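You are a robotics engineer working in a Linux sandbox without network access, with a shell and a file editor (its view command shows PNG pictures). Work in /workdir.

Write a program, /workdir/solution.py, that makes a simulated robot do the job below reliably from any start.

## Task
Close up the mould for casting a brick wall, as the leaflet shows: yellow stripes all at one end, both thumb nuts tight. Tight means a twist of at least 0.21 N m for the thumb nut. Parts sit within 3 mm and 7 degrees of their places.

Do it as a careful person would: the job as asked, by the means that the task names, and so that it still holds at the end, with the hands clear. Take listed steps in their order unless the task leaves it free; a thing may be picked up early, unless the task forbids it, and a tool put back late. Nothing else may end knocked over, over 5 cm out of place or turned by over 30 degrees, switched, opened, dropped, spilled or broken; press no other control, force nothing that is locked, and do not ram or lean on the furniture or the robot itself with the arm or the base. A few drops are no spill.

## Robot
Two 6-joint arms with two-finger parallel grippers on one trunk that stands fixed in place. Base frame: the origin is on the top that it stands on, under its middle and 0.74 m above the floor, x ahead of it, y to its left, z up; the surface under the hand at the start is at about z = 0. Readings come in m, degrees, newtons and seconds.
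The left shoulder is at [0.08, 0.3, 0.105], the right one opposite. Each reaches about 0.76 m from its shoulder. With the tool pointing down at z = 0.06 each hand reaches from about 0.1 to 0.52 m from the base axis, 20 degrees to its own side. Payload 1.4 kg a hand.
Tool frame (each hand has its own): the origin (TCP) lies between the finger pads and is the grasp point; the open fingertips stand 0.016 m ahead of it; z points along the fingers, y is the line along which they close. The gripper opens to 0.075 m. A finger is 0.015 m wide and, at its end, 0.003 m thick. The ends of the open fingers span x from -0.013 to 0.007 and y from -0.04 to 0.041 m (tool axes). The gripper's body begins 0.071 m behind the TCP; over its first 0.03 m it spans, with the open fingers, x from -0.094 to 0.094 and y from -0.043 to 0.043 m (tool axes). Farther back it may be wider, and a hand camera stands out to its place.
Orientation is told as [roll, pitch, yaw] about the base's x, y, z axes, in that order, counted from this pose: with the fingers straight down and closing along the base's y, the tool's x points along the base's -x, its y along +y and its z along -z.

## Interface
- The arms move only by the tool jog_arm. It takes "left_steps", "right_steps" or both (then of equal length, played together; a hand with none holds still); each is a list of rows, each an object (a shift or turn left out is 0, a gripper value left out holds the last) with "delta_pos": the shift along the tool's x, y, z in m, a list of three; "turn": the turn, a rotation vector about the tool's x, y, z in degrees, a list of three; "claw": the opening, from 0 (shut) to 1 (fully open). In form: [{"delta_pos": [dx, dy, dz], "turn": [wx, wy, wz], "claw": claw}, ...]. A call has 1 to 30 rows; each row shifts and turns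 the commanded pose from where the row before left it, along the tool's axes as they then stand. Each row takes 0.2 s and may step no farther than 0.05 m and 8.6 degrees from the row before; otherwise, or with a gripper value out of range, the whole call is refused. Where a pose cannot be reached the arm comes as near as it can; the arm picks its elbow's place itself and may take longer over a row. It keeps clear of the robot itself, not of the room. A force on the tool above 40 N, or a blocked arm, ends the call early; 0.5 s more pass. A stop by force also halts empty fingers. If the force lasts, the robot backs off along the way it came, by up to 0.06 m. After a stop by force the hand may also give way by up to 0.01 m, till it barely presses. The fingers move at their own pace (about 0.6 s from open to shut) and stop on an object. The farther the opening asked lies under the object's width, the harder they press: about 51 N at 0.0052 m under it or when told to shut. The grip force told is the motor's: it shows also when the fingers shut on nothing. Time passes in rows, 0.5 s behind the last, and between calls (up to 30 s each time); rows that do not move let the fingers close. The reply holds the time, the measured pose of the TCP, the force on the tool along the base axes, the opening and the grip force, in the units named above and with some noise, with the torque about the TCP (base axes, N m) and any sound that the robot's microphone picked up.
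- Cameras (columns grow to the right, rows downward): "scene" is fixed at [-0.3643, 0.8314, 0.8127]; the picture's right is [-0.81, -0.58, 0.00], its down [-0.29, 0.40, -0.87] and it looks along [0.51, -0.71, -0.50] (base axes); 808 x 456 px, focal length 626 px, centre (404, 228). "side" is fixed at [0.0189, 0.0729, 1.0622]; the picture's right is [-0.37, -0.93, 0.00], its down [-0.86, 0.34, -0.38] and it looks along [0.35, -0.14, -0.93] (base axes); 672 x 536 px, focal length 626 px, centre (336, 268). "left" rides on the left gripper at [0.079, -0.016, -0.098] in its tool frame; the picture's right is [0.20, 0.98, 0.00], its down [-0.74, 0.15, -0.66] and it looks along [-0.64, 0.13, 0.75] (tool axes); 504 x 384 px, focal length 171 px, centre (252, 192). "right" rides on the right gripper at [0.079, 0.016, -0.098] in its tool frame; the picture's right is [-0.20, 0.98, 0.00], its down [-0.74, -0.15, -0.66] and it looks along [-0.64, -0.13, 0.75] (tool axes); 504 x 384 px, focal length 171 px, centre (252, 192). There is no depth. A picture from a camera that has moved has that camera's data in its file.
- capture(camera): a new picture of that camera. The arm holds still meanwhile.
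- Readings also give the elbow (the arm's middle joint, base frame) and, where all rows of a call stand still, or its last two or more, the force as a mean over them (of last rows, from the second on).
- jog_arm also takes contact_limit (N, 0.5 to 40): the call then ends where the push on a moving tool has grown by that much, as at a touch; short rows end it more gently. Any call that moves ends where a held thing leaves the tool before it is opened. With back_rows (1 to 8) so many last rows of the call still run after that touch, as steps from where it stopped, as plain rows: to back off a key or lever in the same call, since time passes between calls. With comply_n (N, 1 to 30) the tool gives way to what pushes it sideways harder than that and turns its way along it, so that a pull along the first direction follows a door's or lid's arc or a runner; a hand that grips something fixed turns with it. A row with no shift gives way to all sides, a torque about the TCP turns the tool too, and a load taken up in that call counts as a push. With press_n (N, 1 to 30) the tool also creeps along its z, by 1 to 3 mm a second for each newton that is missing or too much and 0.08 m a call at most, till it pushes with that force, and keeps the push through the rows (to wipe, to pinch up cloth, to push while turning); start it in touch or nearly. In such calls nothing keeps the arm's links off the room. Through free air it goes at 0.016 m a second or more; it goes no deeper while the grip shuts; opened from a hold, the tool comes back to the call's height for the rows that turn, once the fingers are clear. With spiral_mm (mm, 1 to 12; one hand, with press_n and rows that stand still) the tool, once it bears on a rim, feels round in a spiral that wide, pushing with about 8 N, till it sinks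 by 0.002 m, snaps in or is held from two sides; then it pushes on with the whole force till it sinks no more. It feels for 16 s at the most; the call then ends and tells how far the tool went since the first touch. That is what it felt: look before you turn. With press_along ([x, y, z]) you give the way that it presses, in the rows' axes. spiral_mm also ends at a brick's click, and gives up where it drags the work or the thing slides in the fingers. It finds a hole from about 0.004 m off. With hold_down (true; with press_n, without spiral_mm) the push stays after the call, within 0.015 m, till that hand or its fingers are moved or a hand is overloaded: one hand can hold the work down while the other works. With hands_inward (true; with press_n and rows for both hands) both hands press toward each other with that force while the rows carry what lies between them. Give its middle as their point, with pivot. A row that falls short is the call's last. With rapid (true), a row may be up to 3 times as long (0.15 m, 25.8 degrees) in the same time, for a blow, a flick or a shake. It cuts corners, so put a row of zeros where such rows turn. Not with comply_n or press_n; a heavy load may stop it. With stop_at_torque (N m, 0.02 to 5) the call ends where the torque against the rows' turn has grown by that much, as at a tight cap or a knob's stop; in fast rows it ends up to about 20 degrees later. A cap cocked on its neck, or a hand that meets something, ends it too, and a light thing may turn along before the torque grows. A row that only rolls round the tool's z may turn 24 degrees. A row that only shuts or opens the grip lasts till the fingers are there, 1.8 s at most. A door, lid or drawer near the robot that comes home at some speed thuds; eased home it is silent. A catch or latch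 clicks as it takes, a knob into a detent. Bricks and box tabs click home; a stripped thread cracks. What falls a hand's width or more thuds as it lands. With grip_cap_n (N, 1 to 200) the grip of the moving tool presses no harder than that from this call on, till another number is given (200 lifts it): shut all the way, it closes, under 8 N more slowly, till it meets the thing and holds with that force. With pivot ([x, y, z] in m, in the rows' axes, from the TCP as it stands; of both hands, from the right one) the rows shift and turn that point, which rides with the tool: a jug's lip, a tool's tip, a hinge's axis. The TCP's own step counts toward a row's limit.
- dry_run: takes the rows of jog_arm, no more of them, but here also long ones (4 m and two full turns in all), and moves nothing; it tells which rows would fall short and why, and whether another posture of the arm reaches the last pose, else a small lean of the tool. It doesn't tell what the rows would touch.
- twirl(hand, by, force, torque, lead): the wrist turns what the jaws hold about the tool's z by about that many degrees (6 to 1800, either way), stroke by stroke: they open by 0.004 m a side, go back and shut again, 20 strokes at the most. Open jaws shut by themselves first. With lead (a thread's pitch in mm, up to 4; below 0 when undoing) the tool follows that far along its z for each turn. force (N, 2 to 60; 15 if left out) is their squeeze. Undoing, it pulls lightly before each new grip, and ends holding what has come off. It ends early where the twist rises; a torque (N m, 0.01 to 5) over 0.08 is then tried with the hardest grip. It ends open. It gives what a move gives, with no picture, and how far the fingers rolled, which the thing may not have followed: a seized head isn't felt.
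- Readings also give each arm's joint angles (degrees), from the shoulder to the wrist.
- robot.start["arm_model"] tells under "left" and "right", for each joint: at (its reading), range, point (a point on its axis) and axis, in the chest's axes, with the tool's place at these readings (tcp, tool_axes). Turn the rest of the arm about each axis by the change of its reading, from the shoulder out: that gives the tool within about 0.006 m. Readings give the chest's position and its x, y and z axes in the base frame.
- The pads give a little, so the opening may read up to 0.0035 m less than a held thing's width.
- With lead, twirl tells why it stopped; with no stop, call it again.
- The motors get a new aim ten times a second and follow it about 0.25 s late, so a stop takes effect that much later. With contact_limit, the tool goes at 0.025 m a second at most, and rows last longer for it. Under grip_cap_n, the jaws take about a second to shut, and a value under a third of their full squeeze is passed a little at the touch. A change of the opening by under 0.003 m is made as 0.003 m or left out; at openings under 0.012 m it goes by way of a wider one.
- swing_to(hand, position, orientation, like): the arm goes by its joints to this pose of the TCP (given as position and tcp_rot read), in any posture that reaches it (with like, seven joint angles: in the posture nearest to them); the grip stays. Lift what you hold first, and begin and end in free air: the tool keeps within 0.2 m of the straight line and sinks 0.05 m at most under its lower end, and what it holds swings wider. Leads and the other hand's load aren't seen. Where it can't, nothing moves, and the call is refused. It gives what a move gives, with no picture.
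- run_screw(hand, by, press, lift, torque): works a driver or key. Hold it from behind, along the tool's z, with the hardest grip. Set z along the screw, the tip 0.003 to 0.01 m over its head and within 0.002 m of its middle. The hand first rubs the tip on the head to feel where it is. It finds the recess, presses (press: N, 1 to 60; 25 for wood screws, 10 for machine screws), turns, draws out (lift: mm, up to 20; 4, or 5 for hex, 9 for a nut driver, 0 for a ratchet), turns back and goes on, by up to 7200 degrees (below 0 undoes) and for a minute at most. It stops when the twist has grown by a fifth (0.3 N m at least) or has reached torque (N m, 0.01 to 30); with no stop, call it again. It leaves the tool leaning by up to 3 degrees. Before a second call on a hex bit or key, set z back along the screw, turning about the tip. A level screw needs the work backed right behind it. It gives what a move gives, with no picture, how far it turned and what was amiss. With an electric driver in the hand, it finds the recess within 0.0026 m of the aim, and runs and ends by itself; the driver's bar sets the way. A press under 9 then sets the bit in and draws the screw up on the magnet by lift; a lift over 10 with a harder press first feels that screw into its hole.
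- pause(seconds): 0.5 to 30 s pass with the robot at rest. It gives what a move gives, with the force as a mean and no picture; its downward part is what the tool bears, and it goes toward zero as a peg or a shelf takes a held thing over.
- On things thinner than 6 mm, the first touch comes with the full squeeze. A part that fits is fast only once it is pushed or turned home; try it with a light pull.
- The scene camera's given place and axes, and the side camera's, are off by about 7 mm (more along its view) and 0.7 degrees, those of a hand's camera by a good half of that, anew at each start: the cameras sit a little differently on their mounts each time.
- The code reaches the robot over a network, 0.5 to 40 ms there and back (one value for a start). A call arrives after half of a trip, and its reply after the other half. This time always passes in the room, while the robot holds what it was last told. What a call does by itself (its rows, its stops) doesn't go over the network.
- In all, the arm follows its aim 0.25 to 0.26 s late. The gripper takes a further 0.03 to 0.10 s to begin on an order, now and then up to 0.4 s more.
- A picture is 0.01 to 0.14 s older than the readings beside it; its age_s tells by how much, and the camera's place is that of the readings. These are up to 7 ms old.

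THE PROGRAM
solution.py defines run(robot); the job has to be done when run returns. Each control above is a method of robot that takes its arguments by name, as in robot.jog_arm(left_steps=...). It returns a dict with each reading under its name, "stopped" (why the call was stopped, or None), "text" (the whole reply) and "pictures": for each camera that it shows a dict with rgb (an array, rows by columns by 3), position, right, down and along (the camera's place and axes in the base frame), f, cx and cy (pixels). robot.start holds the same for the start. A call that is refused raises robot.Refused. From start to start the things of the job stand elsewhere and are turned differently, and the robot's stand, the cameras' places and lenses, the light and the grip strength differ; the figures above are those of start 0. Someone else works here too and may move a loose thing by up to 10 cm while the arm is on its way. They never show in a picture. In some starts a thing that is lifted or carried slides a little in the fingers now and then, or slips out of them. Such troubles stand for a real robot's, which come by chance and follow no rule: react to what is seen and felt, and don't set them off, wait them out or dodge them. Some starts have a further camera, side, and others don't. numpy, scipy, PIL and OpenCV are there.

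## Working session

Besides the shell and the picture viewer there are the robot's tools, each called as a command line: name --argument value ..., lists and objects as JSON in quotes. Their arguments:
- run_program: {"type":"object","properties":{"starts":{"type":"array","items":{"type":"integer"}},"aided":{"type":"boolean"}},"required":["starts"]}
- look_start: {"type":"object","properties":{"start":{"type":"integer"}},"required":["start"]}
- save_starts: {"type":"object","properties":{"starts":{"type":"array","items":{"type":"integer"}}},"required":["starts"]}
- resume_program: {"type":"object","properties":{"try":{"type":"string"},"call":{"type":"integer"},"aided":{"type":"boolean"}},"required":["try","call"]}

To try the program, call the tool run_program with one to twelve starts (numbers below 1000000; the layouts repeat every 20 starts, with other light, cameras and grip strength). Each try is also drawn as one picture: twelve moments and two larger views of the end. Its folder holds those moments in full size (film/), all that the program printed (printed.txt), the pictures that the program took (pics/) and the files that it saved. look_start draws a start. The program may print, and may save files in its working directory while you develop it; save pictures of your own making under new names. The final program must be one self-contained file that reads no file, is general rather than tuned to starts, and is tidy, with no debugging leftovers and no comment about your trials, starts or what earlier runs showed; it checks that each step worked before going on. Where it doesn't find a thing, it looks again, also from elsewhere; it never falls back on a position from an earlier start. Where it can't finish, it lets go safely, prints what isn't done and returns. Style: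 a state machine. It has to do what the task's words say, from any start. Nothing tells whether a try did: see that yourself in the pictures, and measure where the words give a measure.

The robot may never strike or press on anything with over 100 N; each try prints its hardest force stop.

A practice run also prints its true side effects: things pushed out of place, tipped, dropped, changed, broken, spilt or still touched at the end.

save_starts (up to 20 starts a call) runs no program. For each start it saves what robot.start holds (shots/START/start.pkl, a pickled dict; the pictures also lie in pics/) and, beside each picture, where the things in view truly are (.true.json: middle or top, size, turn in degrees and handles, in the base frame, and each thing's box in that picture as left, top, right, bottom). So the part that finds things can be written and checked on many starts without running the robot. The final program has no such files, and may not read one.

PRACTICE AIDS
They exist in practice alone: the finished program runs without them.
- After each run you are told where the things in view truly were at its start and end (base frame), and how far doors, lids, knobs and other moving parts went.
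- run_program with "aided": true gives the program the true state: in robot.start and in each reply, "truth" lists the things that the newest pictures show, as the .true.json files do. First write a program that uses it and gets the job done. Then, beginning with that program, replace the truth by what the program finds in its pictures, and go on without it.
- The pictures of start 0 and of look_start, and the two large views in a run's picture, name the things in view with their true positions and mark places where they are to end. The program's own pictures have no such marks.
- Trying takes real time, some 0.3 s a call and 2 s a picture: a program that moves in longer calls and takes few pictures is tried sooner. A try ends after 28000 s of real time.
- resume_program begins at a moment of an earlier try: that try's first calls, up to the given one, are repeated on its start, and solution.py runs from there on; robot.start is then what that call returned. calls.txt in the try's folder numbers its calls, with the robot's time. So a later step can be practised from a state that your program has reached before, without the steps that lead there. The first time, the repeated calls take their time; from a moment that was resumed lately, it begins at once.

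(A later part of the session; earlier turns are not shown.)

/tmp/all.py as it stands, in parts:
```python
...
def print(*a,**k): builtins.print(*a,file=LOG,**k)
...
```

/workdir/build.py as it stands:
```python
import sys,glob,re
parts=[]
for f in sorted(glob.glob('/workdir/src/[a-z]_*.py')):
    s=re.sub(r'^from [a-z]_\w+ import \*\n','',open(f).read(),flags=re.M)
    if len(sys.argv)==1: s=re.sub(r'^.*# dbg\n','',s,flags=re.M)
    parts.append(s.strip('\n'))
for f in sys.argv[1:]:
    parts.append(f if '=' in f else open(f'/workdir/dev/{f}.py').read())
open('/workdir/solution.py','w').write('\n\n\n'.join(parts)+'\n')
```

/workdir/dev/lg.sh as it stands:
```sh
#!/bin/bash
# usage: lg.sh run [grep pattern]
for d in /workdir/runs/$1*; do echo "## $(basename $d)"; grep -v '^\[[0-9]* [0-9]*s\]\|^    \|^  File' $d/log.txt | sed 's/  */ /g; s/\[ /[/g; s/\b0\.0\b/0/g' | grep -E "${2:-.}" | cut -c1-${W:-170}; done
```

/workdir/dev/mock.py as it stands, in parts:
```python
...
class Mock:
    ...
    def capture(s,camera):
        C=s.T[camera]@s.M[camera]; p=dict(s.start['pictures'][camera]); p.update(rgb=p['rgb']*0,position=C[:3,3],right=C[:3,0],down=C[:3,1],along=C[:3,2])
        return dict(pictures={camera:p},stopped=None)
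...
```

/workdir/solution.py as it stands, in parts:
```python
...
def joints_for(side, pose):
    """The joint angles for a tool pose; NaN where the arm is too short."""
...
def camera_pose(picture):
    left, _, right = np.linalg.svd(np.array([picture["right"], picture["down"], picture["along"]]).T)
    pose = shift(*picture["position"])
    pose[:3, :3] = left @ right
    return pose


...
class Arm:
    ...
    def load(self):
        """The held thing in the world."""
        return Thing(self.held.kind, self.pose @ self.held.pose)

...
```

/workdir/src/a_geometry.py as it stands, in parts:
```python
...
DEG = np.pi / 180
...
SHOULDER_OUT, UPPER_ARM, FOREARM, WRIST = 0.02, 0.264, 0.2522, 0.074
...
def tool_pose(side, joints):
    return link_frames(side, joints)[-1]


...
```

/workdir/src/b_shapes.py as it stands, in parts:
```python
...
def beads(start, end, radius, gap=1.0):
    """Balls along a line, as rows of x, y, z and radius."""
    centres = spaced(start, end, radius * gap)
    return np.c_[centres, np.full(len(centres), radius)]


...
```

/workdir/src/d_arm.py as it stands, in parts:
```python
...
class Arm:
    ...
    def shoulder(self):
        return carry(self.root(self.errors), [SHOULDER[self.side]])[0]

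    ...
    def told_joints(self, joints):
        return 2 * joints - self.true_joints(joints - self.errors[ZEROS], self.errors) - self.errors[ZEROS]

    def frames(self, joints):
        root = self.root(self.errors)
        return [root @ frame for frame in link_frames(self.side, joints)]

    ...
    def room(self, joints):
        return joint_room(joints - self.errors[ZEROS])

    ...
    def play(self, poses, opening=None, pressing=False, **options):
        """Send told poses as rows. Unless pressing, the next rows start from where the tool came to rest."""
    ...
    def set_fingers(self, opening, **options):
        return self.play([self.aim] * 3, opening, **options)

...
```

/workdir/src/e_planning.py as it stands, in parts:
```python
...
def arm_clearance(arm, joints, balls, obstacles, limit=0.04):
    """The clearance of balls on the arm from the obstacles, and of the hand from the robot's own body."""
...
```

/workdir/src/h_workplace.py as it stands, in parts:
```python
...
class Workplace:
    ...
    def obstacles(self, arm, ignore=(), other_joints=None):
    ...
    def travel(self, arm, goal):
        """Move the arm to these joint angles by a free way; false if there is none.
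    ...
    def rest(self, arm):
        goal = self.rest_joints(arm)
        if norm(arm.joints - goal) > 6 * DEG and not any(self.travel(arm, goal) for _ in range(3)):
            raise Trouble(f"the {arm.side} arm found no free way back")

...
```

View /workdir/runs/035_start207/film.png

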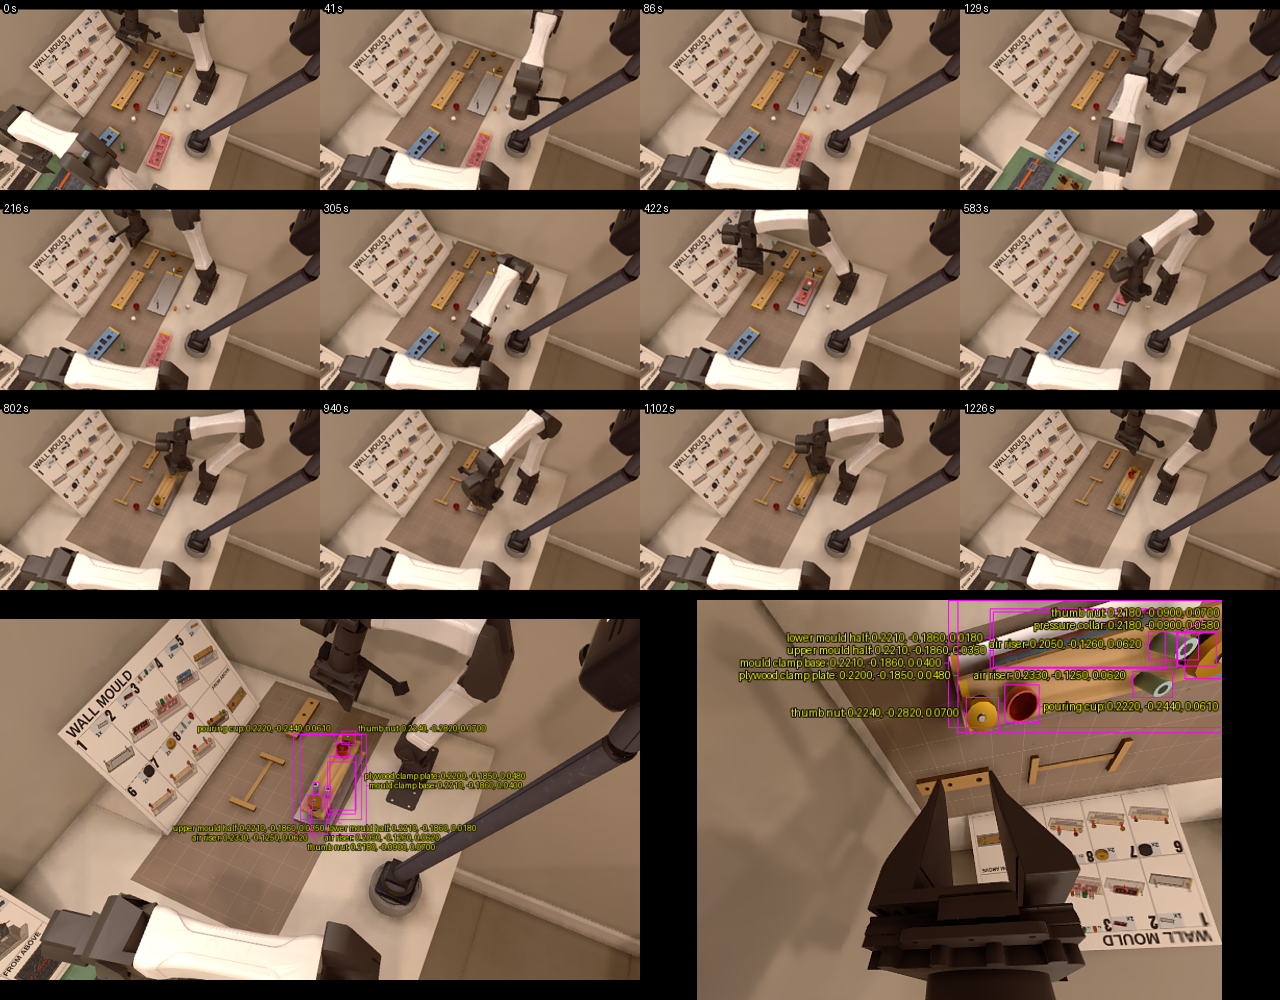

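```bash
cd /workdir; cat runs/035_start207/pics/$(ls runs/035_start207/pics | sed -n 21p); ls runs/035_start207/pics | sed -n '9,30p' | tr '\n' ' '; export OMP_NUM_THREADS=1; cat > dev/seq.py <<'E'
import sys,json,glob,os,re,numpy as np
sys.path.insert(0,'/workdir'); import importlib.util
d=glob.glob(f'/workdir/runs/{sys.argv[1]}*')[0]
sp=importlib.util.spec_from_file_location('s',d+'/solution.py'); s=importlib.util.module_from_spec(sp); sys.modules['s']=s; sp.loader.exec_module(s)
np.set_printoptions(suppress=True,precision=0,linewidth=200)
calls=[l.split() for l in open(d+'/calls.txt') if re.match(r'\s*\d',l)]
pics=sorted(glob.glob(d+'/pics/*.json'),key=lambda f:int(os.path.basename(f).split('_')[0]))
print(len(calls),sum(c[3]=='capture' for c in calls),len(pics),pics[-3:])
E
python3 dev/seq.py 035_start207
```

```text
{"position": [0.2147, -0.2797, 0.2228], "right": [-0.8009, 0.5298, -0.2791], "down": [0.037, 0.509, 0.86], "along": [0.5977, 0.6785, -0.4272], "f": 170.6, "cx": 252.0, "cy": 192.0, "age_s": 0.043}007_right.json 007_right.png 008_right.json 008_right.png 011_right.json 011_right.png 012_right.json 012_right.png 014_right.json 014_right.png 015_right.json 015_right.png 018_right.json 018_right.png 019_right.json 019_right.png 021_right.json 021_right.png 022_right.json 022_right.png 024_right.json 024_right.png 911 420 424 ['/workdir/runs/035_start207/pics/962_right.json', '/workdir/runs/035_start207/pics/965_right.json', '/workdir/runs/035_start207/pics/966_right.json']
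```

```bash
cd /workdir; cp solution.py dev/final_035.py; export OMP_NUM_THREADS=1; cat >> dev/seq.py <<'E'
mount={}
caps=[c for c in calls if c[3]=='capture']; pics=[p for p in pics if not os.path.basename(p).startswith('000')]
P={c[0]:p for c,p in zip(caps,pics)}
def M(side):
    y=.016 if side=='right' else -.016; sg=1 if side=='right' else -1
    return s.camera_pose(dict(right=[-.2*sg,.98,0],down=[-.74,-.15*sg,-.66],along=[-.64,-.13*sg,.75],position=[.079,y,-.098]))
last=0;line='';prev=None
for c in calls:
    t=float(c[1])
    if c[3]=='capture':
        p=P[c[0]]; side='left' if 'left' in p else 'right'; T=s.camera_pose(json.load(open(p)))@np.linalg.inv(M(side))
        if line: print(c[0],os.path.basename(p)[:-5],f'{t:.0f}s',line,s.joints_for(side,T)/s.DEG,T[:3,3]*1000); line=''
    else: line+=f' {t-last:.1f}'
    last=t
E
python3 dev/seq.py 035_start207 | cut -c1-130 | awk 'NR<=95'
```

```text
911 420 424 ['/workdir/runs/035_start207/pics/962_right.json', '/workdir/runs/035_start207/pics/965_right.json', '/workdir/runs/03
6 007_right 9s  2.2 1.5 1.9 1.6 1.5 [ -0. -15. 108.  62.  90.  -0.] [ 319. -301.  173.]
9 011_right 11s  2.5 [-15. -20. 114.  59.  88.  28.] [ 310. -338.  165.]
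12 014_right 15s  3.6 [  8.  -7. 100.  75.  81. -28.] [ 306. -261.  168.]
15 018_right 18s  2.6 [ 34. -21. 116.  59.  95. -38.] [ 290. -195.  165.]
18 021_right 20s  2.8 [ 40. -10. 103.  70. 103.  14.] [ 268. -160.  170.]
21 024_right 22s  1.9 [ 14. -27. 120.  52.  91.  -2.] [ 304. -242.  166.]
24 028_right 28s  5.9 [ 18. -42. 141.  73.  57.  62.] [ 117. -153.  127.]
27 031_right 31s  2.4 [ 15. -30. 128.  70.  81.  35.] [ 193. -210.  121.]
30 035_right 33s  2.6 [ 21.  -4. 103.  78.  65.  73.] [ 255. -111.  183.]
33 038_right 36s  2.4 [49. 15. 84. 73. 67. 80.] [218.  43. 170.]
36 042_right 41s  5.3 [ 92.  -6. 114.  83.  84.  66.] [  -5. -120.  125.]
39 045_right 45s  3.5 [ 64. -16. 102.  80.  78.  88.] [ 97. -51. 216.]
42 049_right 50s  4.8 [ 83.  29.  57.  78.  96. -14.] [138. 104. 174.]
45 052_right 54s  4.3 [25. 27. 65. 74. 88. 36.] [ 417. -101.  149.]
48 056_right 57s  2.7 [ 42.  24.  70.  85.  86. 102.] [312.   4. 149.]
51 059_right 60s  2.8 [12.  1. 98. 83. 94. 94.] [ 319. -214.  148.]
54 063_right 66s  6.6 [ 21. -14. 118.  84.  97. -85.] [ 244. -298.  131.]
57 067_right 72s  6.0 [90.  5. 86. 63. 97. 98.] [ 39. 100. 204.]
60 070_right 76s  3.4 [ 54.  22.  84.  37. 106. 100.] [377. 120. 154.]
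63 074_right 80s  4.1 [ -1. -12. 112.  49. 109.  98.] [ 408. -322.  173.]
66 077_right 83s  2.8 [-15. -41. 127.  84.  75.  74.] [ 190. -248.  159.]
69 081_right 86s  3.7 [ -8. -13. 116.  80.  82.  -7.] [ 219. -304.  129.]
73 086_left 92s  2.4 3.2 [ -8. -26. 124.  82. 114. -65.] [183. 176. 160.]
77 091_left 100s  4.3 3.9 [-54.   6.  96.  78.  87.  99.] [283.  83. 134.]
80 095_left 107s  6.2 [-49.  13.  83.  55.  98. -67.] [292. -64. 184.]
83 098_left 109s  2.5 [-65.  14.  83.  53.  79. -40.] [242. -88. 163.]
86 101_left 111s  1.8 [-61.  32.  61.  62.  90. -47.] [ 260. -137.  140.]
89 105_left 114s  2.4 [-71.  25.  72.  62. 116. -81.] [ 103. -161.  181.]
92 108_left 119s  4.9 [-94. -14.  99.  78.  98. -69.] [-21.  60. 216.]
95 112_left 122s  3.6 [-74. -16. 120.  75.  76.  27.] [161. 160. 125.]
98 116_left 129s  6.4 [-80.  13.  91.  39. 109. -79.] [  50. -164.  182.]
101 119_left 134s  5.0 [-21.   5.  98.  80.  89. 100.] [348. 237. 132.]
104 123_left 137s  3.0 [-43.  11.  99.  36.  95. 107.] [420.  -1. 139.]
108 128_right 176s  35.3 3.7 [-9. 23. 82. 41. 99. 21.] [ 529. -382.  116.]
111 131_right 179s  2.7 [ -9.  20.  92.  49.  68. -23.] [ 462. -314.   82.]
114 135_right 182s  3.0 [  1.  12.  97.  29.  92. -76.] [ 537. -344.  151.]
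117 139_right 192s  9.9 [  1.  36.  66.  83.  78. -79.] [ 457. -298.   79.]
120 142_right 196s  4.7 [-11.  13. 105.  27. 100.  35.] [ 484. -386.   80.]
123 145_right 199s  2.9 [  2.   8. 115.  22. 116. 108.] [ 506. -319.   92.]
127 150_right 208s  5.0 3.7 [  5.   4. 122.  11.  99. -97.] [ 499. -330.  112.]
131 155_right 216s  4.0 3.7 [ -7.  30.  77.  75.  98. 102.] [ 462. -328.   70.]
134 158_right 220s  4.1 [-2. 18. 95. 37. 81.  3.] [ 491. -288.   84.]
137 161_right 224s  4.5 [ 7.  7. 95. 75. 68. 83.] [ 359. -163.  162.]
140 164_right 227s  2.5 [ 48.  -2. 102.  76.  66.  88.] [166. -26. 176.]
143 168_right 230s  2.8 [ 39.   6. 101.  83.  82.  17.] [ 208. -133.  129.]
146 171_right 232s  2.2 [ 80. -16. 120.  74.  79.  69.] [ 24. -99. 128.]
149 174_right 236s  3.3 [ 21.   4. 101.  59.  96.   6.] [ 361. -197.  123.]
152 177_right 238s  1.8 [  8.  -1. 107.  84.  83.  -6.] [ 241. -257.  131.]
155 180_right 240s  2.0 [13. 22. 73. 77. 85. -6.] [ 405. -209.  145.]
158 184_right 243s  3.7 [ 59.  24.  59.  76.  94. -56.] [318.  42. 202.]
161 187_right 247s  3.7 [74. 20. 83. 81. 73. 38.] [ 76.  17. 135.]
164 190_right 250s  3.3 [ 72.  21.  79.  77. 109. 103.] [195.  64. 126.]
168 195_left 263s  7.3 5.1 [ -9.  11. 100.  31. 109.  91.] [526. 215. 138.]
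171 198_left 269s  5.7 [ -2.  37.  58.  75.  70. -63.] [510. 302. 112.]
174 202_left 272s  2.9 [-5. 12. 97. 38. 91. -4.] [478. 258. 117.]
177 205_left 275s  3.2 [ -7.   8. 107.  26.  91.  67.] [505. 286. 122.]
181 210_right 288s  10.2 2.7 [ 14. -26. 135.  74.  82.  34.] [ 152. -228.   87.]
187 216_right 300s  3.0 1.5 2.2 5.4 [ 80.  37.  68.  77.  91. -15.] [140.  72.  70.]
191 221_right 305s  2.6 2.2 [ 80.  39.  76.  68.  91. -16.] [140.  71.  25.]
195 225_right 312s  2.1 5.2 [ 43.  -6. 125.  65.  91. -51.] [ 227. -194.   64.]
198 228_right 314s  2.4 [ 43.  -3. 129.  58.  91. -51.] [ 228. -193.   37.]
201 231_right 315s  1.1 [ 43.  -4. 130.  58.  91. -51.] [ 227. -194.   37.]
207 238_right 321s  1.6 1.0 1.1 1.9 [ 44.  -7. 123.  67.  92. -50.] [ 226. -194.   75.]
211 242_right 327s  3.9 2.2 [ 58.  28.  83.  72.  91. -80.] [297.  -6.  72.]
215 246_right 331s  2.7 1.3 [ 59.  30.  89.  64.  91. -79.] [294.  -3.  28.]
219 251_right 340s  2.2 5.9 [ 21.  -8. 125.  66.  91.  18.] [ 218. -227.   69.]
222 254_right 342s  2.0 [ 21.  -7. 128.  62.  91.  19.] [ 218. -227.   54.]
229 261_right 349s  1.9 1.3 0.9 1.4 1.9 [ 21.  -7. 122.  69.  91.  18.] [ 221. -225.   82.]
233 265_right 354s  2.2 3.1 [ 66.  -4. 121.  66.  91. -19.] [ 155. -131.   72.]
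237 270_right 358s  2.5 1.3 [ 66.  -1. 128.  56.  91. -21.] [ 155. -129.   32.]
241 274_right 364s  2.1 4.0 [ 38.  -0. 117.  66.  91.  35.] [ 216. -150.   74.]
244 277_right 366s  1.8 [ 38.   1. 120.  62.  91.  35.] [ 217. -149.   54.]
247 280_right 367s  1.1 [ 38.   1. 120.  62.  91.  35.] [ 215. -149.   54.]
254 288_right 378s  1.5 5.1 0.9 1.3 2.0 [ 38.  -1. 115.  69.  91.  35.] [ 216. -150.   87.]
258 292_right 384s  2.1 3.8 [ 55.  44.  58.  78.  84. 109.] [277. 120.  70.]
262 296_right 388s  2.6 1.4 [ 56.  45.  66.  70.  84. 110.] [274. 125.  28.]
266 300_right 393s  2.1 3.0 [ 25.   3. 117.  70.  88.  22.] [ 226. -199.   70.]
269 303_right 395s  1.7 [ 25.   3. 120.  67.  88.  21.] [ 226. -200.   56.]
272 306_right 396s  1.1 [ 25.   4. 119.  67.  88.  21.] [ 227. -199.   55.]
279 314_right 403s  1.7 1.4 0.9 1.3 2.0 [ 25.   3. 113.  74.  88.  22.] [ 230. -197.   85.]
282 317_right 407s  3.6 [ 39.  -7. 106.  79.  88.  98.] [ 226. -105.  148.]
285 320_right 409s  2.3 [ 66. -13. 117.  56.  71.  96.] [ 92.   6. 163.]
288 323_right 412s  3.1 [ 43. -10. 107.  72.  92.   9.] [ 227. -145.  149.]
291 326_right 416s  3.2 [  7.  -7. 101.  78. 101. -97.] [ 342. -343.  181.]
294 329_right 420s  4.3 [17. 20. 82. 83. 75. 28.] [ 330. -148.  137.]
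297 333_right 422s  2.3 [24. 34. 60. 83. 87. -6.] [ 412. -142.  121.]
300 336_right 426s  3.5 [ 64.  30.  65.  81.  72. -54.] [218.  60. 129.]
303 339_right 430s  4.3 [ 40. -36. 129.  83.  58.  32.] [  60. -159.  162.]
306 342_right 433s  2.5 [ 15. -37. 132.  78.  49.  59.] [ 129. -139.  179.]
309 345_right 436s  2.8 [-27. -27. 125.  74.  90.  56.] [ 217. -339.  121.]
312 348_right 443s  7.6 [-15.  20.  95.  70. 103. -13.] [ 331. -422.   74.]
315 352_right 446s  2.5 [-13. -29. 141.  50. 100. -57.] [ 231. -406.   73.]
318 355_right 451s  5.0 [-13. -28. 134.  36. 116.  33.] [ 302. -409.  118.]
321 358_right 456s  4.7 [  2.  12. 108.  65. 112. -65.] [ 341. -387.   82.]
```

```bash
cd /workdir; python3 build.py wrap; python3 dev/seq.py 035_start207 | cut -c1-130 | awk 'NR>95' | grep -E '^[0-9]+ [0-9]+_[a-z]+ [0-9]+s +([0-9.]+ ){3,}' | head -40
```

```text
414 456_right 610s  1.7 4.3 0.9 1.3 2.0 [ 48.  -5. 119.  68.  91. -46.] [ 222. -174.   85.]
440 483_right 639s  1.7 1.3 1.4 0.9 1.3 2.0 [ 26. -20. 128.  65.  71. -65.] [ 225. -203.   87.]
471 515_right 678s  1.7 1.5 1.5 1.5 1.4 1.1 5.5 1.2 0.9 1.3 2.0 [ 23. -18. 125.  77.  91. 109.] [ 221. -189.  102.]
500 545_right 707s  1.7 1.4 1.3 1.5 1.4 1.1 0.9 1.4 1.9 [  7. -19. 122.  73.  93.  14.] [ 220. -281.  114.]
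529 575_right 736s  1.9 1.3 1.3 1.4 1.3 1.3 1.0 1.3 1.9 [ 52.   1. 105.  68.  91.  -2.] [ 222. -101.  113.]
555 602_right 766s  1.5 1.4 1.1 0.9 1.3 2.0 [  6. -20. 119.  76.  93.  13.] [ 217. -283.  130.]
581 628_right 792s  1.7 1.3 1.2 0.9 1.3 2.0 [ 38.  -3. 108.  77.  84.  95.] [223. -95. 130.]
596 644_right 814s  1.2 1.3 4.1 1.0 1.3 3.1 [  21.  -25.  133.   76.   92. -112.] [ 227. -286.   87.]
604 652_right 826s  1.1 1.4 4.1 0.9 1.3 3.2 [  21.  -25.  133.   75.   92. -112.] [ 228. -287.   86.]
612 660_right 838s  1.1 1.4 4.1 0.9 1.3 3.2 [  20.  -26.  134.   75.   92. -112.] [ 227. -288.   85.]
620 669_right 850s  1.2 1.3 4.1 1.0 1.3 3.1 [  20.  -25.  133.   75.   92. -112.] [ 228. -285.   86.]
628 677_right 862s  1.1 1.4 4.1 0.9 1.4 3.1 [  21.  -25.  134.   75.   92. -112.] [ 227. -286.   84.]
636 685_right 874s  1.1 1.4 4.1 0.9 1.4 3.1 [  21.  -26.  134.   74.   92. -112.] [ 227. -286.   83.]
644 693_right 886s  1.2 1.3 4.1 0.9 1.4 3.1 [  20.  -25.  134.   75.   92. -113.] [ 228. -287.   84.]
652 702_right 898s  1.2 1.3 4.1 1.0 1.3 3.2 [  20.  -25.  134.   75.   92. -113.] [ 229. -287.   83.]
660 710_right 908s  1.1 1.4 2.9 0.9 1.4 2.3 [  20.  -25.  134.   74.   92. -112.] [ 229. -286.   81.]
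665 715_right 914s  2.2 1.5 2.2 [  59.   -4.  108.   80.   91. -114.] [ 229. -100.  129.]
676 726_right 928s  1.2 1.3 4.1 0.9 1.4 3.1 [  60.   -3.  117.   69.   91. -113.] [229. -95.  86.]
684 735_right 940s  1.2 1.3 4.2 0.9 1.3 3.2 [  60.   -3.  117.   69.   91. -113.] [227. -97.  85.]
692 743_right 952s  1.1 1.4 4.1 0.9 1.3 3.2 [  60.   -3.  117.   69.   91. -113.] [228. -96.  85.]
700 751_right 964s  1.1 1.4 4.1 1.0 1.3 3.1 [  60.   -3.  117.   69.   91. -113.] [228. -98.  86.]
708 759_right 976s  1.1 1.3 4.1 1.0 1.3 3.1 [  60.   -3.  117.   69.   91. -113.] [228. -97.  84.]
716 767_right 988s  1.1 1.4 4.1 0.9 1.4 3.1 [  60.   -3.  117.   69.   91. -113.] [228. -97.  84.]
724 776_right 1001s  1.2 1.3 4.1 1.0 1.3 3.1 [  60.   -3.  117.   69.   92. -113.] [229. -97.  84.]
732 784_right 1011s  1.2 1.3 3.1 1.0 1.3 2.5 [  60.   -3.  117.   68.   91. -113.] [227. -96.  81.]
737 789_right 1016s  2.1 1.7 1.2 [  60.   -4.  109.   78.   91. -113.] [227. -97. 123.]
749 801_right 1037s  1.1 1.3 6.8 4.1 0.9 1.6 3.1 [  60.   -3.  117.   68.   91. -113.] [229. -96.  80.]
758 811_right 1055s  1.2 1.3 6.5 3.8 1.0 1.3 2.9 [  60.   -3.  118.   68.   91. -113.] [228. -96.  80.]
776 829_right 1074s  1.1 1.3 1.0 0.9 0.9 1.0 0.9 0.9 1.0 0.9 0.9 1.0 1.3 1.9 1.5 2.1 [  21.  -25.  124.   84.   92. -111.] [ 227. 
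788 841_right 1098s  1.1 1.3 8.6 5.0 0.9 1.3 3.1 [  20.  -25.  134.   74.   92. -113.] [ 228. -288.   80.]
796 850_right 1104s  1.2 1.3 1.2 0.9 1.3 1.0 [  20.  -26.  134.   74.   91. -112.] [ 226. -286.   81.]
808 862_right 1118s  1.2 1.3 0.9 1.0 0.9 0.9 1.4 1.9 1.7 2.1 [  59.   -4.  109.   78.   91. -114.] [ 228. -100.  122.]
827 881_right 1140s  1.1 1.3 1.0 0.9 0.9 1.0 0.9 0.9 0.9 1.1 1.3 1.9 2.1 4.8 [ 12.   5. 110.  61.  91.  -4.] [ 320. -250.   79.]
849 903_right 1160s  1.8 1.3 1.1 1.0 1.3 1.9 [ 44.  -2. 106.  70.  91.   1.] [ 236. -135.  121.]
874 929_right 1186s  1.8 1.5 1.0 1.3 1.9 [ 49. -13. 117.  66.  99.  35.] [ 205. -136.  115.]
900 955_right 1211s  1.8 1.3 1.2 0.9 1.1 1.9 [ 23. -18. 119.  76.  85. -49.] [ 226. -250.  123.]
```

run_program --starts '[207,209]' --aided true

```text
start 207: the program ran to its end; ended at 1249 s after 928 calls; force stops 0; side effects: none; picture: runs/036_start207/film.png
truly, at the start (base frame, m): mould clamp base middle [0.221, -0.185, 0.04], turned 92.0 degrees; lower mould half middle [0.128, 0.08, 0.009], turned 94.0 degrees; window core middle [0.286, 0.003, 0.013], turned 47.0 degrees; door core middle [0.269, 0.132, 0.013], turned -145.0 degrees; window core middle [0.1, -0.153, 0.013], turned -130.0 degrees; round vent core middle [0.146, -0.12, 0.013], turned 55.0 degrees; upper mould half middle [0.346, 0.154, 0.008], turned 80.0 degrees; plywood clamp plate middle [0.38, -0.125, 0.015], turned -90.0 degrees; pressure collar middle [0.442, -0.279, 0.005], turned -114.0 degrees; pressure collar middle [0.319, -0.371, 0.005], turned 148.0 degrees; pouring cup middle [0.3, -0.05, 0.018], turned -20.0 degrees; air riser middle [0.499, -0.388, 0.019], turned 96.0 degrees; air riser middle [0.323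, -0.246, 0.019], turned -94.0 degrees; thumb nut middle [0.214, -0.341, 0.008], turned 66.0 degrees; thumb nut middle [0.283, -0.42, 0.008], turned 77.0 degrees; slate roof middle [0.38, 0.335, 0.026], turned -90.0 degrees
truly, at the end (base frame, m): mould clamp base middle [0.22, -0.186, 0.04], turned 92.0 degrees; lower mould half middle [0.22, -0.186, 0.018], turned 91.0 degrees; window core middle [0.216, -0.166, 0.026], turned 1.0 degrees; door core middle [0.223, -0.194, 0.026], turned -89.0 degrees; window core middle [0.217, -0.222, 0.026], turned -179.0 degrees; round vent core middle [0.213, -0.143, 0.026], turned -28.0 degrees; upper mould half middle [0.22, -0.187, 0.035], turned 91.0 degrees; plywood clamp plate middle [0.22, -0.186, 0.048], turned 91.0 degrees; pressure collar middle [0.218, -0.091, 0.058], turned -135.0 degrees; pressure collar middle [0.223, -0.282, 0.058], turned 160.0 degrees; pouring cup middle [0.221, -0.244, 0.061], turned -2.0 degrees; air riser middle [0.205, -0.126, 0.062], turned 128.0 degrees; air riser middle [0.233, -0.126, 0.062], turned -69.0 degrees; thumb nut middle [0.223, -0.282, 0.07], turned 136.0 degrees; thumb nut middle [0.218, -0.091, 0.07], turned -84.0 degrees; grooved timber post middle [0.26, 0.325, 0.041], turned -90.0 degrees

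start 209: the program ran to its end; ended at 1191 s after 902 calls; force stops 0; side effects: none; picture: runs/036_start209/film.png
truly, at the start (base frame, m): mould clamp base middle [0.24, -0.11, 0.04], turned -159.0 degrees; lower mould half middle [0.173, 0.079, 0.009], turned -13.0 degrees; window core middle [0.452, -0.032, 0.013], turned -114.0 degrees; door core middle [0.349, 0.064, 0.013], turned 42.0 degrees; window core middle [0.299, 0.018, 0.013], turned -160.0 degrees; round vent core middle [0.331, -0.25, 0.013], turned -125.0 degrees; upper mould half middle [0.425, 0.084, 0.008], turned -96.0 degrees; plywood clamp plate middle [0.431, -0.175, 0.015], turned -90.0 degrees; pressure collar middle [0.205, -0.254, 0.005], turned -126.0 degrees; pressure collar middle [0.479, -0.318, 0.005], turned 72.0 degrees; pouring cup middle [0.462, -0.452, 0.011], turned 105.0 degrees; air riser middle [0.168, -0.306, 0.019], turned -134.0 degrees; air riser middle [0.368, -0.468, 0.019], turned 70.0 degrees; thumb nut middle [0.504, -0.415, 0.008], turned 124.0 degrees; thumb nut middle [0.363, -0.4, 0.008], turned 103.0 degrees; slate roof middle [0.431, 0.285, 0.026], turned -90.0 degrees
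truly, at the end (base frame, m): mould clamp base middle [0.238, -0.108, 0.04], turned -161.0 degrees; lower mould half middle [0.237, -0.108, 0.018], turned -161.0 degrees; window core middle [0.22, -0.118, 0.026], turned -161.0 degrees; door core middle [0.244, -0.103, 0.026], turned 19.0 degrees; window core middle [0.273, -0.1, 0.026], turned -71.0 degrees; round vent core middle [0.199, -0.128, 0.027], turned -39.0 degrees; upper mould half middle [0.238, -0.108, 0.035], turned -161.0 degrees; plywood clamp plate middle [0.238, -0.108, 0.048], turned -161.0 degrees; pressure collar middle [0.329, -0.077, 0.058], turned -93.0 degrees; pressure collar middle [0.147, -0.139, 0.058], turned 175.0 degrees; pouring cup middle [0.294, -0.089, 0.061], turned 159.0 degrees; air riser middle [0.177, -0.114, 0.063], turned -6.0 degrees; air riser middle [0.186, -0.14, 0.063], turned -4.0 degrees; thumb nut middle [0.147, -0.14, 0.07], turned -85.0 degrees; thumb nut middle [0.328, -0.077, 0.07], turned 77.0 degrees; grooved timber post middle [0.261, 0.323, 0.041], turned -90.0 degrees
```

```bash
cd /workdir; cp dev/final_035.py /tmp/keep.py; W=200 bash dev/lg.sh 036 'Trouble|reach|gone|END|relay|Error|slid|lost|Not done|stop.*force|blocked|closed up|confirm|searched|missing'; diff <(cut -d' ' -f1,4 runs/035_start207/calls.txt) <(cut -d' ' -f1,4 runs/036_start207/calls.txt) | head -3; diff <(cut -d' ' -f1,4 runs/035_start209/calls.txt) <(cut -d' ' -f1,4 runs/036_start209/calls.txt) | head -3; python3 dev/seq.py 035_start207 | cut -c1-130 | awk 'NR>95 && NR<118'
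```

```text
## 036_start207
 confirm 108 air riser [313.5 -572.5 19.0] 0.76 0.88 -> 0.76 0.88 False 0 T[0.5 -0.5 0] 0
 confirm 117 window core [323.3 -586.9 8.0] 0.23 0.17 -> 0.23 0.17 False 90 T[-222.3 404.9 5.0] 0
 confirm 126 window core [323.2 -552.8 8.0] 0.27 0.46 -> 0.27 0.46 False 90 T[-222.2 370.8 5.0] 0
missing ['window core']
 confirm 165 window core [241.0 -632.5 8.0] 0.31 0.22 -> 0.31 0.22 False 90 T[-326.0 294.5 5.0] 0
 confirm 177 window core [179.2 -632.3 8.0] 0.30 0.24 -> 0.30 0.24 False 90 T[-264.2 294.3 5.0] 0
 confirm 189 window core [99.4 -633.5 21.3] 0.20 0.20 -> 0.28 0.30 True 89 T[-184.4 295.5 -8.3] 0
 searched [-280.0 -650.0 400.0 80.0] ['window core']
 confirm 223 window core [-85.1 -337.5 12.5] 0.68 0.63 -> 0.68 0.63 False 0 T[0.1 -0.5 0.5] 0
 searched [-280.0 -650.0 400.0 80.0] []
Trouble: the lower mould half slipped out of the right hand.
 confirm 256 lower mould half [-53.6 -102.6 9.0] 0.94 1.41 -> 0.94 1.41 False 0 T[0.6 -0.4 0] 0
 searched [-175.8 -225.3 64.2 14.7] []
 slid 0.65 0.83 [-0.2 0.3 -1.5]
 slid 0.83 0.84 [-0.1 -0 -0.6]
Trouble: the collar may not sit in its place.
 confirm 523 collar [33.1 -274.4 58.0] 0.91 1.08 -> 0.91 1.08 False 0 T[-0.1 -0.6 0] 0
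The mould is closed up and both thumb nuts are tight.
END 928 calls 1249.1 s; real 1914 MB 447 cpu 146
## 036_start209
 confirm /98 window core [217.4 -166.7 12.5] 0.64 0.88 -> 0.64 0.88 False 0 T[-0.4 -0.3 0.5] 0
missing []
Trouble: the upper mould half is not where it was.
 confirm 262 upper mould half [123.1 -25.2 8.0] 0.99 1.40 -> 0.99 1.40 False 0 T[-0.1 -0.8 0] 0
 searched [68.8 -170.5 308.8 69.5] []
Trouble: the collar may not sit in its place.
 confirm 362 collar [95.4 -210.8 58.0] 0.85 1.00 -> 0.85 1.00 False 0 T[-0.4 -0.2 0] 0
Trouble: the collar may not sit in its place.
 confirm 402 collar [-84.3 -278.4 57.9] 0.80 0.97 -> 0.80 0.97 False 0 T[0.3 0.4 0.1] 0
Trouble: the thumb nut slipped out of the right hand.
 confirm 471 thumb nut [223.1 -408.6 7.5] 0.92 1.03 -> 0.92 1.03 False 0 T[-0.1 -0.4 0.5] 0
 searched [72.9 -484.8 312.9 -244.8] []
Trouble: the air riser slipped out of the right hand.
 confirm 786 air riser [-5.4 -430.8 6.0] 0.68 0.84 -> 0.68 0.84 False 90 T[-0.6 -0.2 -0] 90
 searched [-150.9 -489.1 89.1 -249.1] []
 slid 0.64 0.83 [0.2 -0.2 -3.1]
Trouble: the pouring cup has jammed.
The mould is closed up and both thumb nuts are tight.
END 902 calls 1190.6 s; real 1833 MB 439 cpu 125
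42c42
< 42 capture
---
111c111
< 111 capture
---
324 361_right 469s  13.5 [-17. -29. 141.  36.  88. -13.] [ 280. -372.   71.]
327 365_right 472s  3.1 [-15. -64. 155.  44.  95. -60.] [ 219. -397.   93.]
330 368_right 476s  3.3 [  6. -24. 126.  60. 126. -82.] [ 289. -409.  181.]
333 371_right 480s  4.5 [-10.  14.  86.  83. 105.  32.] [ 340. -368.  140.]
337 376_left 498s  11.7 5.4 [-16.  21.  91.  42.  96. 104.] [527. 192.  97.]
340 379_left 501s  3.3 [-11.   8. 115.  11.  98.  30.] [494. 213.  90.]
343 382_left 506s  5.3 [ -5.  19.  87.  72.  82. -89.] [423. 248.  99.]
346 385_left 512s  6.1 [ -2.  28.  76.  73. 104.  95.] [471. 288.  93.]
349 389_left 524s  11.9 [-64.  30.  69.  72. 118. -78.] [ 146. -132.  159.]
352 392_left 527s  3.1 [-52.  18.  77.  80. 102.   0.] [236.  22. 153.]
355 395_left 530s  2.5 [-44.  31.  66.  55. 110. -39.] [347. -92. 146.]
358 398_left 535s  4.8 [-38.  14.  90.  77.  82.  94.] [365. 144. 127.]
361 401_left 539s  4.7 [-60.  -9. 109.  72. 112. -54.] [ 93.  50. 164.]
364 404_left 541s  2.0 [-76. -13. 107.  56. 115. -95.] [ 32. -33. 226.]
367 407_left 544s  2.5 [-49.   1.  95.  60. 100. -88.] [246. -27. 192.]
370 410_left 546s  2.1 [-52.  21.  89.  27. 125. -99.] [ 260. -172.  196.]
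373 413_left 548s  2.5 [-28.  15.  97.  19. 113. -59.] [441. -14. 169.]
376 417_left 553s  4.0 [-86.  19.  63.  76. 110. -93.] [  -5. -129.  243.]
380 421_right 563s  7.4 2.7 [ 13. -12. 129.  76.  81.  32.] [ 168. -225.   87.]
383 424_right 565s  2.2 [ 59. -21. 127.  61. 106.  70.] [ 177. -112.  103.]
386 427_right 568s  2.6 [ 82.  -7. 123.  80. 111.  48.] [ 108. -166.   89.]
389 430_right 573s  5.3 [  53.  -17.  127.   66.   73. -102.] [ 185. -119.   83.]
```

```bash
cd /workdir; sed -n 179,186p runs/035_start207/calls.txt; grep -n -A60 '== pouring cup' runs/036_start209/log.txt | cut -c1-220 | head -75; cat > solution.py <<'E'
def run(robot):
    print(robot.start["text"][:900])
    for c in ("scene","right"):
        robot.capture(camera=c)
E
```

```text
179 284.9 s jog_arm
180 287.6 s jog_arm
181 287.6 s capture
182 287.6 s capture
183 290.6 s jog_arm
184 292.1 s jog_arm
185 294.3 s jog_arm
186 299.7 s jog_arm
443:== pouring cup right 6.1 lean 68 
444-[850 1114s] approach
445-  854 approach 0.86 1.04 [-0.2  0.5 -0.0] T[ 0.6 -0.7 -0.1] 67
446-[854 1120s] grip
447-  at grasp [ 0.3 -0.3  0.7 -0.1  0.1 -0.1] [ 1.9 -1.6  0.0]
448-[857 1125s] lift
449-  859 grip w27.4 [ 1.8  0.2 -0.0] [24.9  0.0 19.5]
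450-[860 1127s] carry
451-[861 1132s] align
452-  863 sight 0.78 0.72 [-0.3 -1.1] [ 0.6 -0.8  0.2  0.1 -0.0 -0.1] [-1.1  1.5 18.5  0.5  0.3 -0.0] T[ 0.5 -0.4  1.2] 3
453-  866 sight 0.77 0.78 [0.0 0.1] [ 0.7 -0.7  0.3  0.1 -0.0 -0.1] [ 1.3  0.4 12.4  0.1 -0.1 -0.0] T[-0.1 -0.7  0.3] 2
454-  869 sight 0.78 0.76 [-0.0 -0.1] [ 0.5 -0.7  0.2  0.1 -0.0 -0.1] [ 0.5 -1.1 12.4  0.1 -0.3  0.0] T[-0.4 -0.3  0.3] 2
455-[869 1134s] engage
456-  first [-1.3 -0.8  7.7 -0.6  0.1  0.0] [-2.5 -3.5  4.9]
457-[870 1136s] sink
458-  down [-3.4 -2.1  7.9 -1.1  1.1  0.0] [1.4 0.9 2.2]
459-  spiral [-7.4 -1.5  7.6 -1.9  4.7  0.0] [-0.9 -1.1  5.4]
460-  down [-4.6 -1.3  6.7 -0.5  1.5  0.0] [-2.2 -2.3  8.5]
461-  875 sight 0.64 0.81 [0.5 0.5] [-0.0 -0.6 -0.1  0.1  0.0 -0.0] [-4.7 -1.8  9.1 -0.5  1.8  0.0] T[-0.0 -1.6  0.6] 2
462-Trouble: the pouring cup has jammed.
463-[875 1156s] recover
464-[876 1158s] carry
465-[877 1159s] align
466-  879 sight 0.72 0.85 [ 0.5 -0.1] [-0.1 -0.6 -0.0  0.1 -0.0 -0.1] [ 2.1 -0.3 20.6  0.2 -0.5 -0.0] T[-1.2 -1.4  0.2] 3
467-  882 sight 0.73 0.83 [-0.2 -0.1] [-0.2 -0.7 -0.2  0.1  0.0 -0.1] [ 0.2  0.2 12.7  0.2  0.2  0.0] T[-0.7 -1.5  0.0] 2
468-[882 1161s] engage
469-  first [-0.7 -0.5  7.1 -0.2  0.4 -0.0] [-0.9  0.6  0.6]
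470-[883 1163s] sink
471-  down [-0.9 -0.2  2.2 -0.2  0.2  0.0] [1.8 2.4 0.4]
472-  down [-1.3 -0.4 -0.1 -0.2  0.3  0.0] [-0.3 -0.2  1.0]
473-  887 sight 0.70 0.77 [0.1 0.9] [ 0.2 -0.1  0.1  0.0  0.0 -0.0] [-0.9 -0.9 -0.1 -0.3  0.4  0.0] T[-0.7 -1.1  0.9] 2
474-[887 1165s] release
475-  892 released 0.77 [-1.3  0.4 -0.0 -0.0  0.0 -0.0] T[-0.3 -0.8 -0.3] 0
476-[892 1170s] choose
477-[892 1170s] inspect
478-[901 1185s] park
479-[902 1191s] report
480-The mould is closed up and both thumb nuts are tight.
481-END 902 calls 1190.6 s; real 1833 MB 439 cpu 125
```

resume_program --try "035_start207" --call 183

```text
start 207: the program ran to its end; ended at 291 s after 2 calls; force stops 0; side effects: none; picture: runs/037_start207/film.png
truly, at the start (base frame, m): mould clamp base middle [0.221, -0.185, 0.04], turned 92.0 degrees; lower mould half middle [0.128, 0.08, 0.009], turned 94.0 degrees; window core middle [0.286, 0.003, 0.013], turned 47.0 degrees; door core middle [0.269, 0.132, 0.013], turned -145.0 degrees; window core middle [0.1, -0.153, 0.013], turned -130.0 degrees; round vent core middle [0.146, -0.12, 0.013], turned 55.0 degrees; upper mould half middle [0.346, 0.154, 0.008], turned 80.0 degrees; plywood clamp plate middle [0.38, -0.125, 0.015], turned -90.0 degrees; pressure collar middle [0.442, -0.279, 0.005], turned -114.0 degrees; pressure collar middle [0.319, -0.371, 0.005], turned 148.0 degrees; pouring cup middle [0.3, -0.05, 0.018], turned -20.0 degrees; air riser middle [0.499, -0.388, 0.019], turned 96.0 degrees; air riser middle [0.323, -0.246, 0.019], turned -94.0 degrees; thumb nut middle [0.214, -0.341, 0.008], turned 66.0 degrees; thumb nut middle [0.283, -0.42, 0.008], turned 77.0 degrees; slate roof middle [0.38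, 0.335, 0.026], turned -90.0 degrees
truly, at the end (base frame, m): mould clamp base middle [0.221, -0.185, 0.04], turned 92.0 degrees; lower mould half middle [0.128, 0.08, 0.009], turned 94.0 degrees; window core middle [0.286, 0.003, 0.013], turned 47.0 degrees; door core middle [0.269, 0.132, 0.013], turned -145.0 degrees; window core middle [0.1, -0.153, 0.013], turned -130.0 degrees; round vent core middle [0.146, -0.12, 0.013], turned 55.0 degrees; upper mould half middle [0.346, 0.154, 0.008], turned 80.0 degrees; plywood clamp plate middle [0.38, -0.125, 0.015], turned -90.0 degrees; pressure collar middle [0.442, -0.279, 0.005], turned -114.0 degrees; pressure collar middle [0.319, -0.371, 0.005], turned 148.0 degrees; pouring cup middle [0.3, -0.05, 0.018], turned -20.0 degrees; air riser middle [0.499, -0.388, 0.019], turned 96.0 degrees; air riser middle [0.323, -0.246, 0.019], turned -94.0 degrees; thumb nut middle [0.214, -0.341, 0.008], turned 66.0 degrees; thumb nut middle [0.283, -0.42, 0.008], turned 77.0 degrees; grooved timber post middle [0.26, 0.325, 0.041], turned -90.0 degrees
time_s: 290.6
left_position: [0.2428, 0.3447, 0.1641]
left_tcp_rot: [-1.7, -11.7, 14.0]
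left_force: [-0.5, -0.2, -0.5]
left_wrist_torque: [-0.04, 0.0, 0.0]
left_grip_width: 0.0154
left_gripper_force: 0.1
left_joint angles: [-15.2, -18.5, 0.0, 110.2, 76.7, 88.1, -1.2]
left_elbow: [-0.0019, 0.283, 0.3549]
right_position: [0.2014, -0.1905, 0.0762]
right_tcp_rot: [19.1, -17.6, -68.5]
right_force: [0.6, 0.3, 0.0]
right_wrist_torque: [0.01, 0.01, 0.03]
right_grip_width: 0.0152
right_gripper_force: 0.0
right_joint angles: [46.9, -36.2, 0.0, 141.3, 64.1, 113.5, 110.2]
right_elbow: [-0.0331, -0.3989, 0.3181]
right joints allow a turn about the tool's z of: [0.0, -250.0]
the right forearm leant on something, up to 54 N
chest position: [0.0001, -0.0001, 0.105]
chest axes: [[1.0, 0.0, 0.0], [0.0, 1.0, 0.0], [0.0, 0.0, 1.0]]
hardest press of base, trunk or arm so far: 54 N
stops so far: 1
stopped in
```

```bash
cd /workdir; cp dev/final_035.py solution.py; tail -5 runs/037_start207/printed.txt | cut -c1-300; ls runs/037_start207/pics runs/037_start207/film; python3 - <<'E'
import cv2,glob,numpy as np
f=sorted(glob.glob('/workdir/runs/037_start207/pics/*.png')); print(f)
a=cv2.imread([x for x in f if 'scene' in x][-1]); b=cv2.imread([x for x in f if 'right' in x][-1])
a=cv2.resize(a,None,fx=1.5,fy=1.5); b=np.pad(b,((0,a.shape[0]-b.shape[0]),(0,0),(0,0)))
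cv2.imwrite('/workdir/v/a.png',np.hstack([a,b]))
E
```

```text
chest position: [0.0001, -0.0001, 0.105]
chest axes: [[1.0, 0.0, 0.0], [0.0, 1.0, 0.0], [0.0, 0.0, 1.0]]
hardest press of base, trunk or arm so far: 54 N
stops so far: 1
stopped in 
runs/037_start207/film:
00_0s.png
01_18s.png
02_41s.png
03_57s.png
04_80s.png
05_100s.png
06_122s.png
07_172s.png
08_204s.png
09_230s.png
10_271s.png
11_291s.png

runs/037_start207/pics:
214_scene.json
214_scene.png
215_right.json
215_right.png
['/workdir/runs/037_start207/pics/214_scene.png', '/workdir/runs/037_start207/pics/215_right.png']
```

View /workdir/v/a.png

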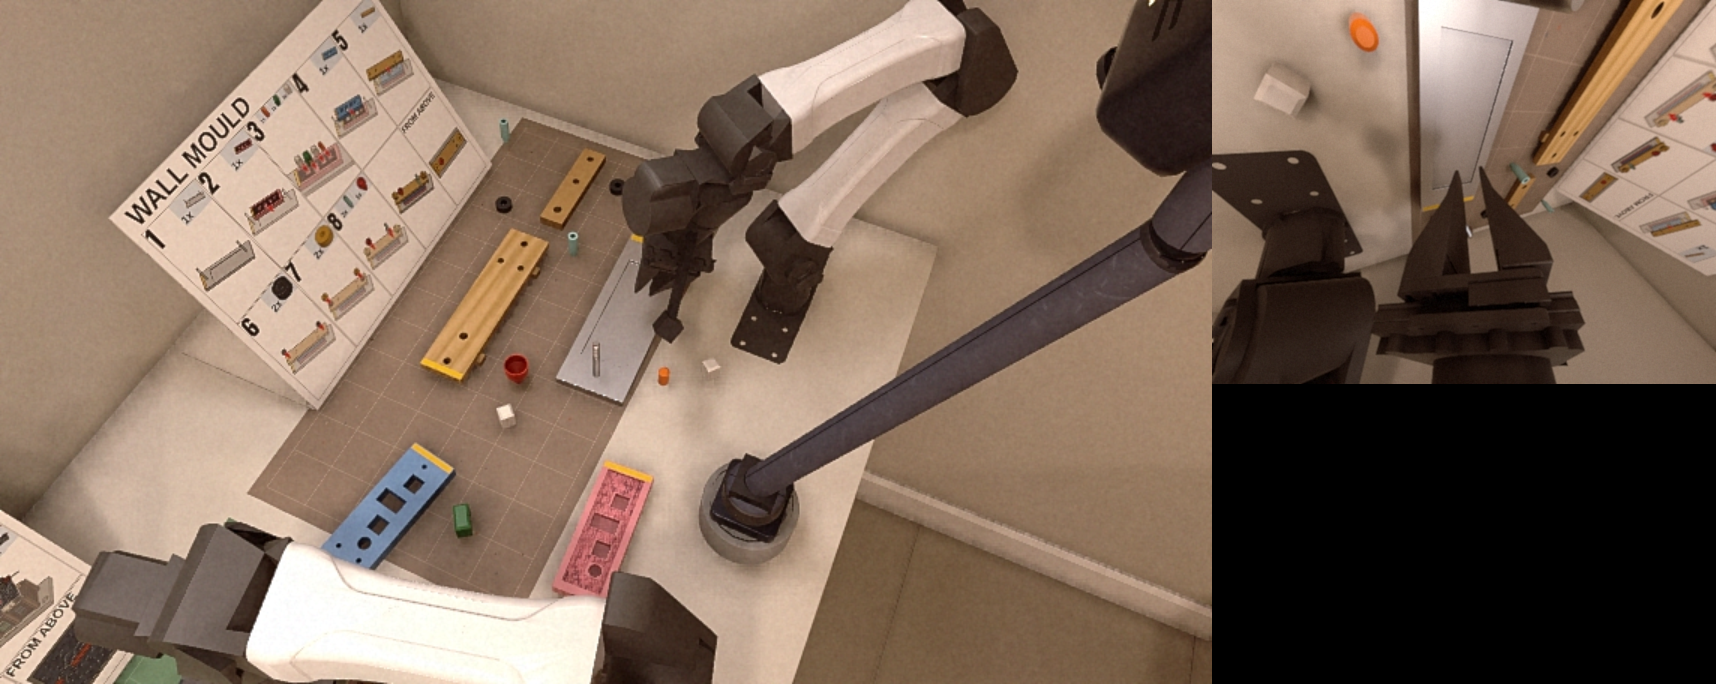

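```bash
cd /workdir; grep -n '^\[' runs/036_start207/log.txt | sed -n 1,8p; cat > dev/elbow.py <<'E'
def START(job):
    robot=job.robot; P=job.place; arm=P.right; out=[]
    P.rest(P.left); P.rest(arm); arm.set_fingers(.015)
    obs=P.obstacles(arm)[1:]
    for heading in (30,45,65,88):
        for pitch in (70,90,108):
            def J(d):
                back=(arm.shoulder[1]+.665-d)/np.sin(heading*DEG); s=(back+.02)/UPPER_ARM
                lift=-np.arcsin(s)/DEG if s<.95 else np.nan
                return np.array([heading,lift,pitch-lift,min(150-pitch,70),90,0])*DEG
            ok=lambda j: arm.room(j)>DEG and arm_clearance(arm,j[None],arm.beads(j[None],arm.width),obs)[0]>.012
            if not ok(J(.105)) or not P.travel(arm,J(.105)): print('skip',heading,pitch); continue
            for d in np.arange(.102,.03,-.003):
                if not ok(J(d)): print('end',heading,pitch,d); break
                arm.play([tool_pose('right',arm.told_joints(J(d)))]*2,pressing=True)
                t=arm.reply['text']; e=arm.frames(arm.joints)[2][:3,3]
                if 'leant' in t or arm.reply['stopped']:
                    print('TOUCH',heading,pitch,round(d*1000),'elbow to model wall',round((e[1]+.665)*1000,1),arm.joints/DEG,[l for l in t.split('\n') if 'leant' in l]); break
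            arm.play([tool_pose('right',arm.told_joints(J(.105)))]*3)
            arm.play([tool_pose('right',arm.told_joints(J(.11)))]*3)
E
N=$(grep '^\[' runs/036_start207/log.txt | sed -n 2p | sed 's/\[\([0-9]*\) .*/\1/'); echo $N; python3 build.py wrap elbow "RESUME=(\"036_start207\",$N)"
```

```text
1:[0 0s] calibrate
4:[104 150s] identify
9:[132 225s] search
16:[232 385s] choose
17:[232 385s] plan
19:[232 385s] approach
21:[236 397s] grip
23:[238 402s] lift
104
```

```bash
cd /workdir; python3 build.py wrap elbow 'RESUME=("036_start207",232)'
```

```text
(no output)
```

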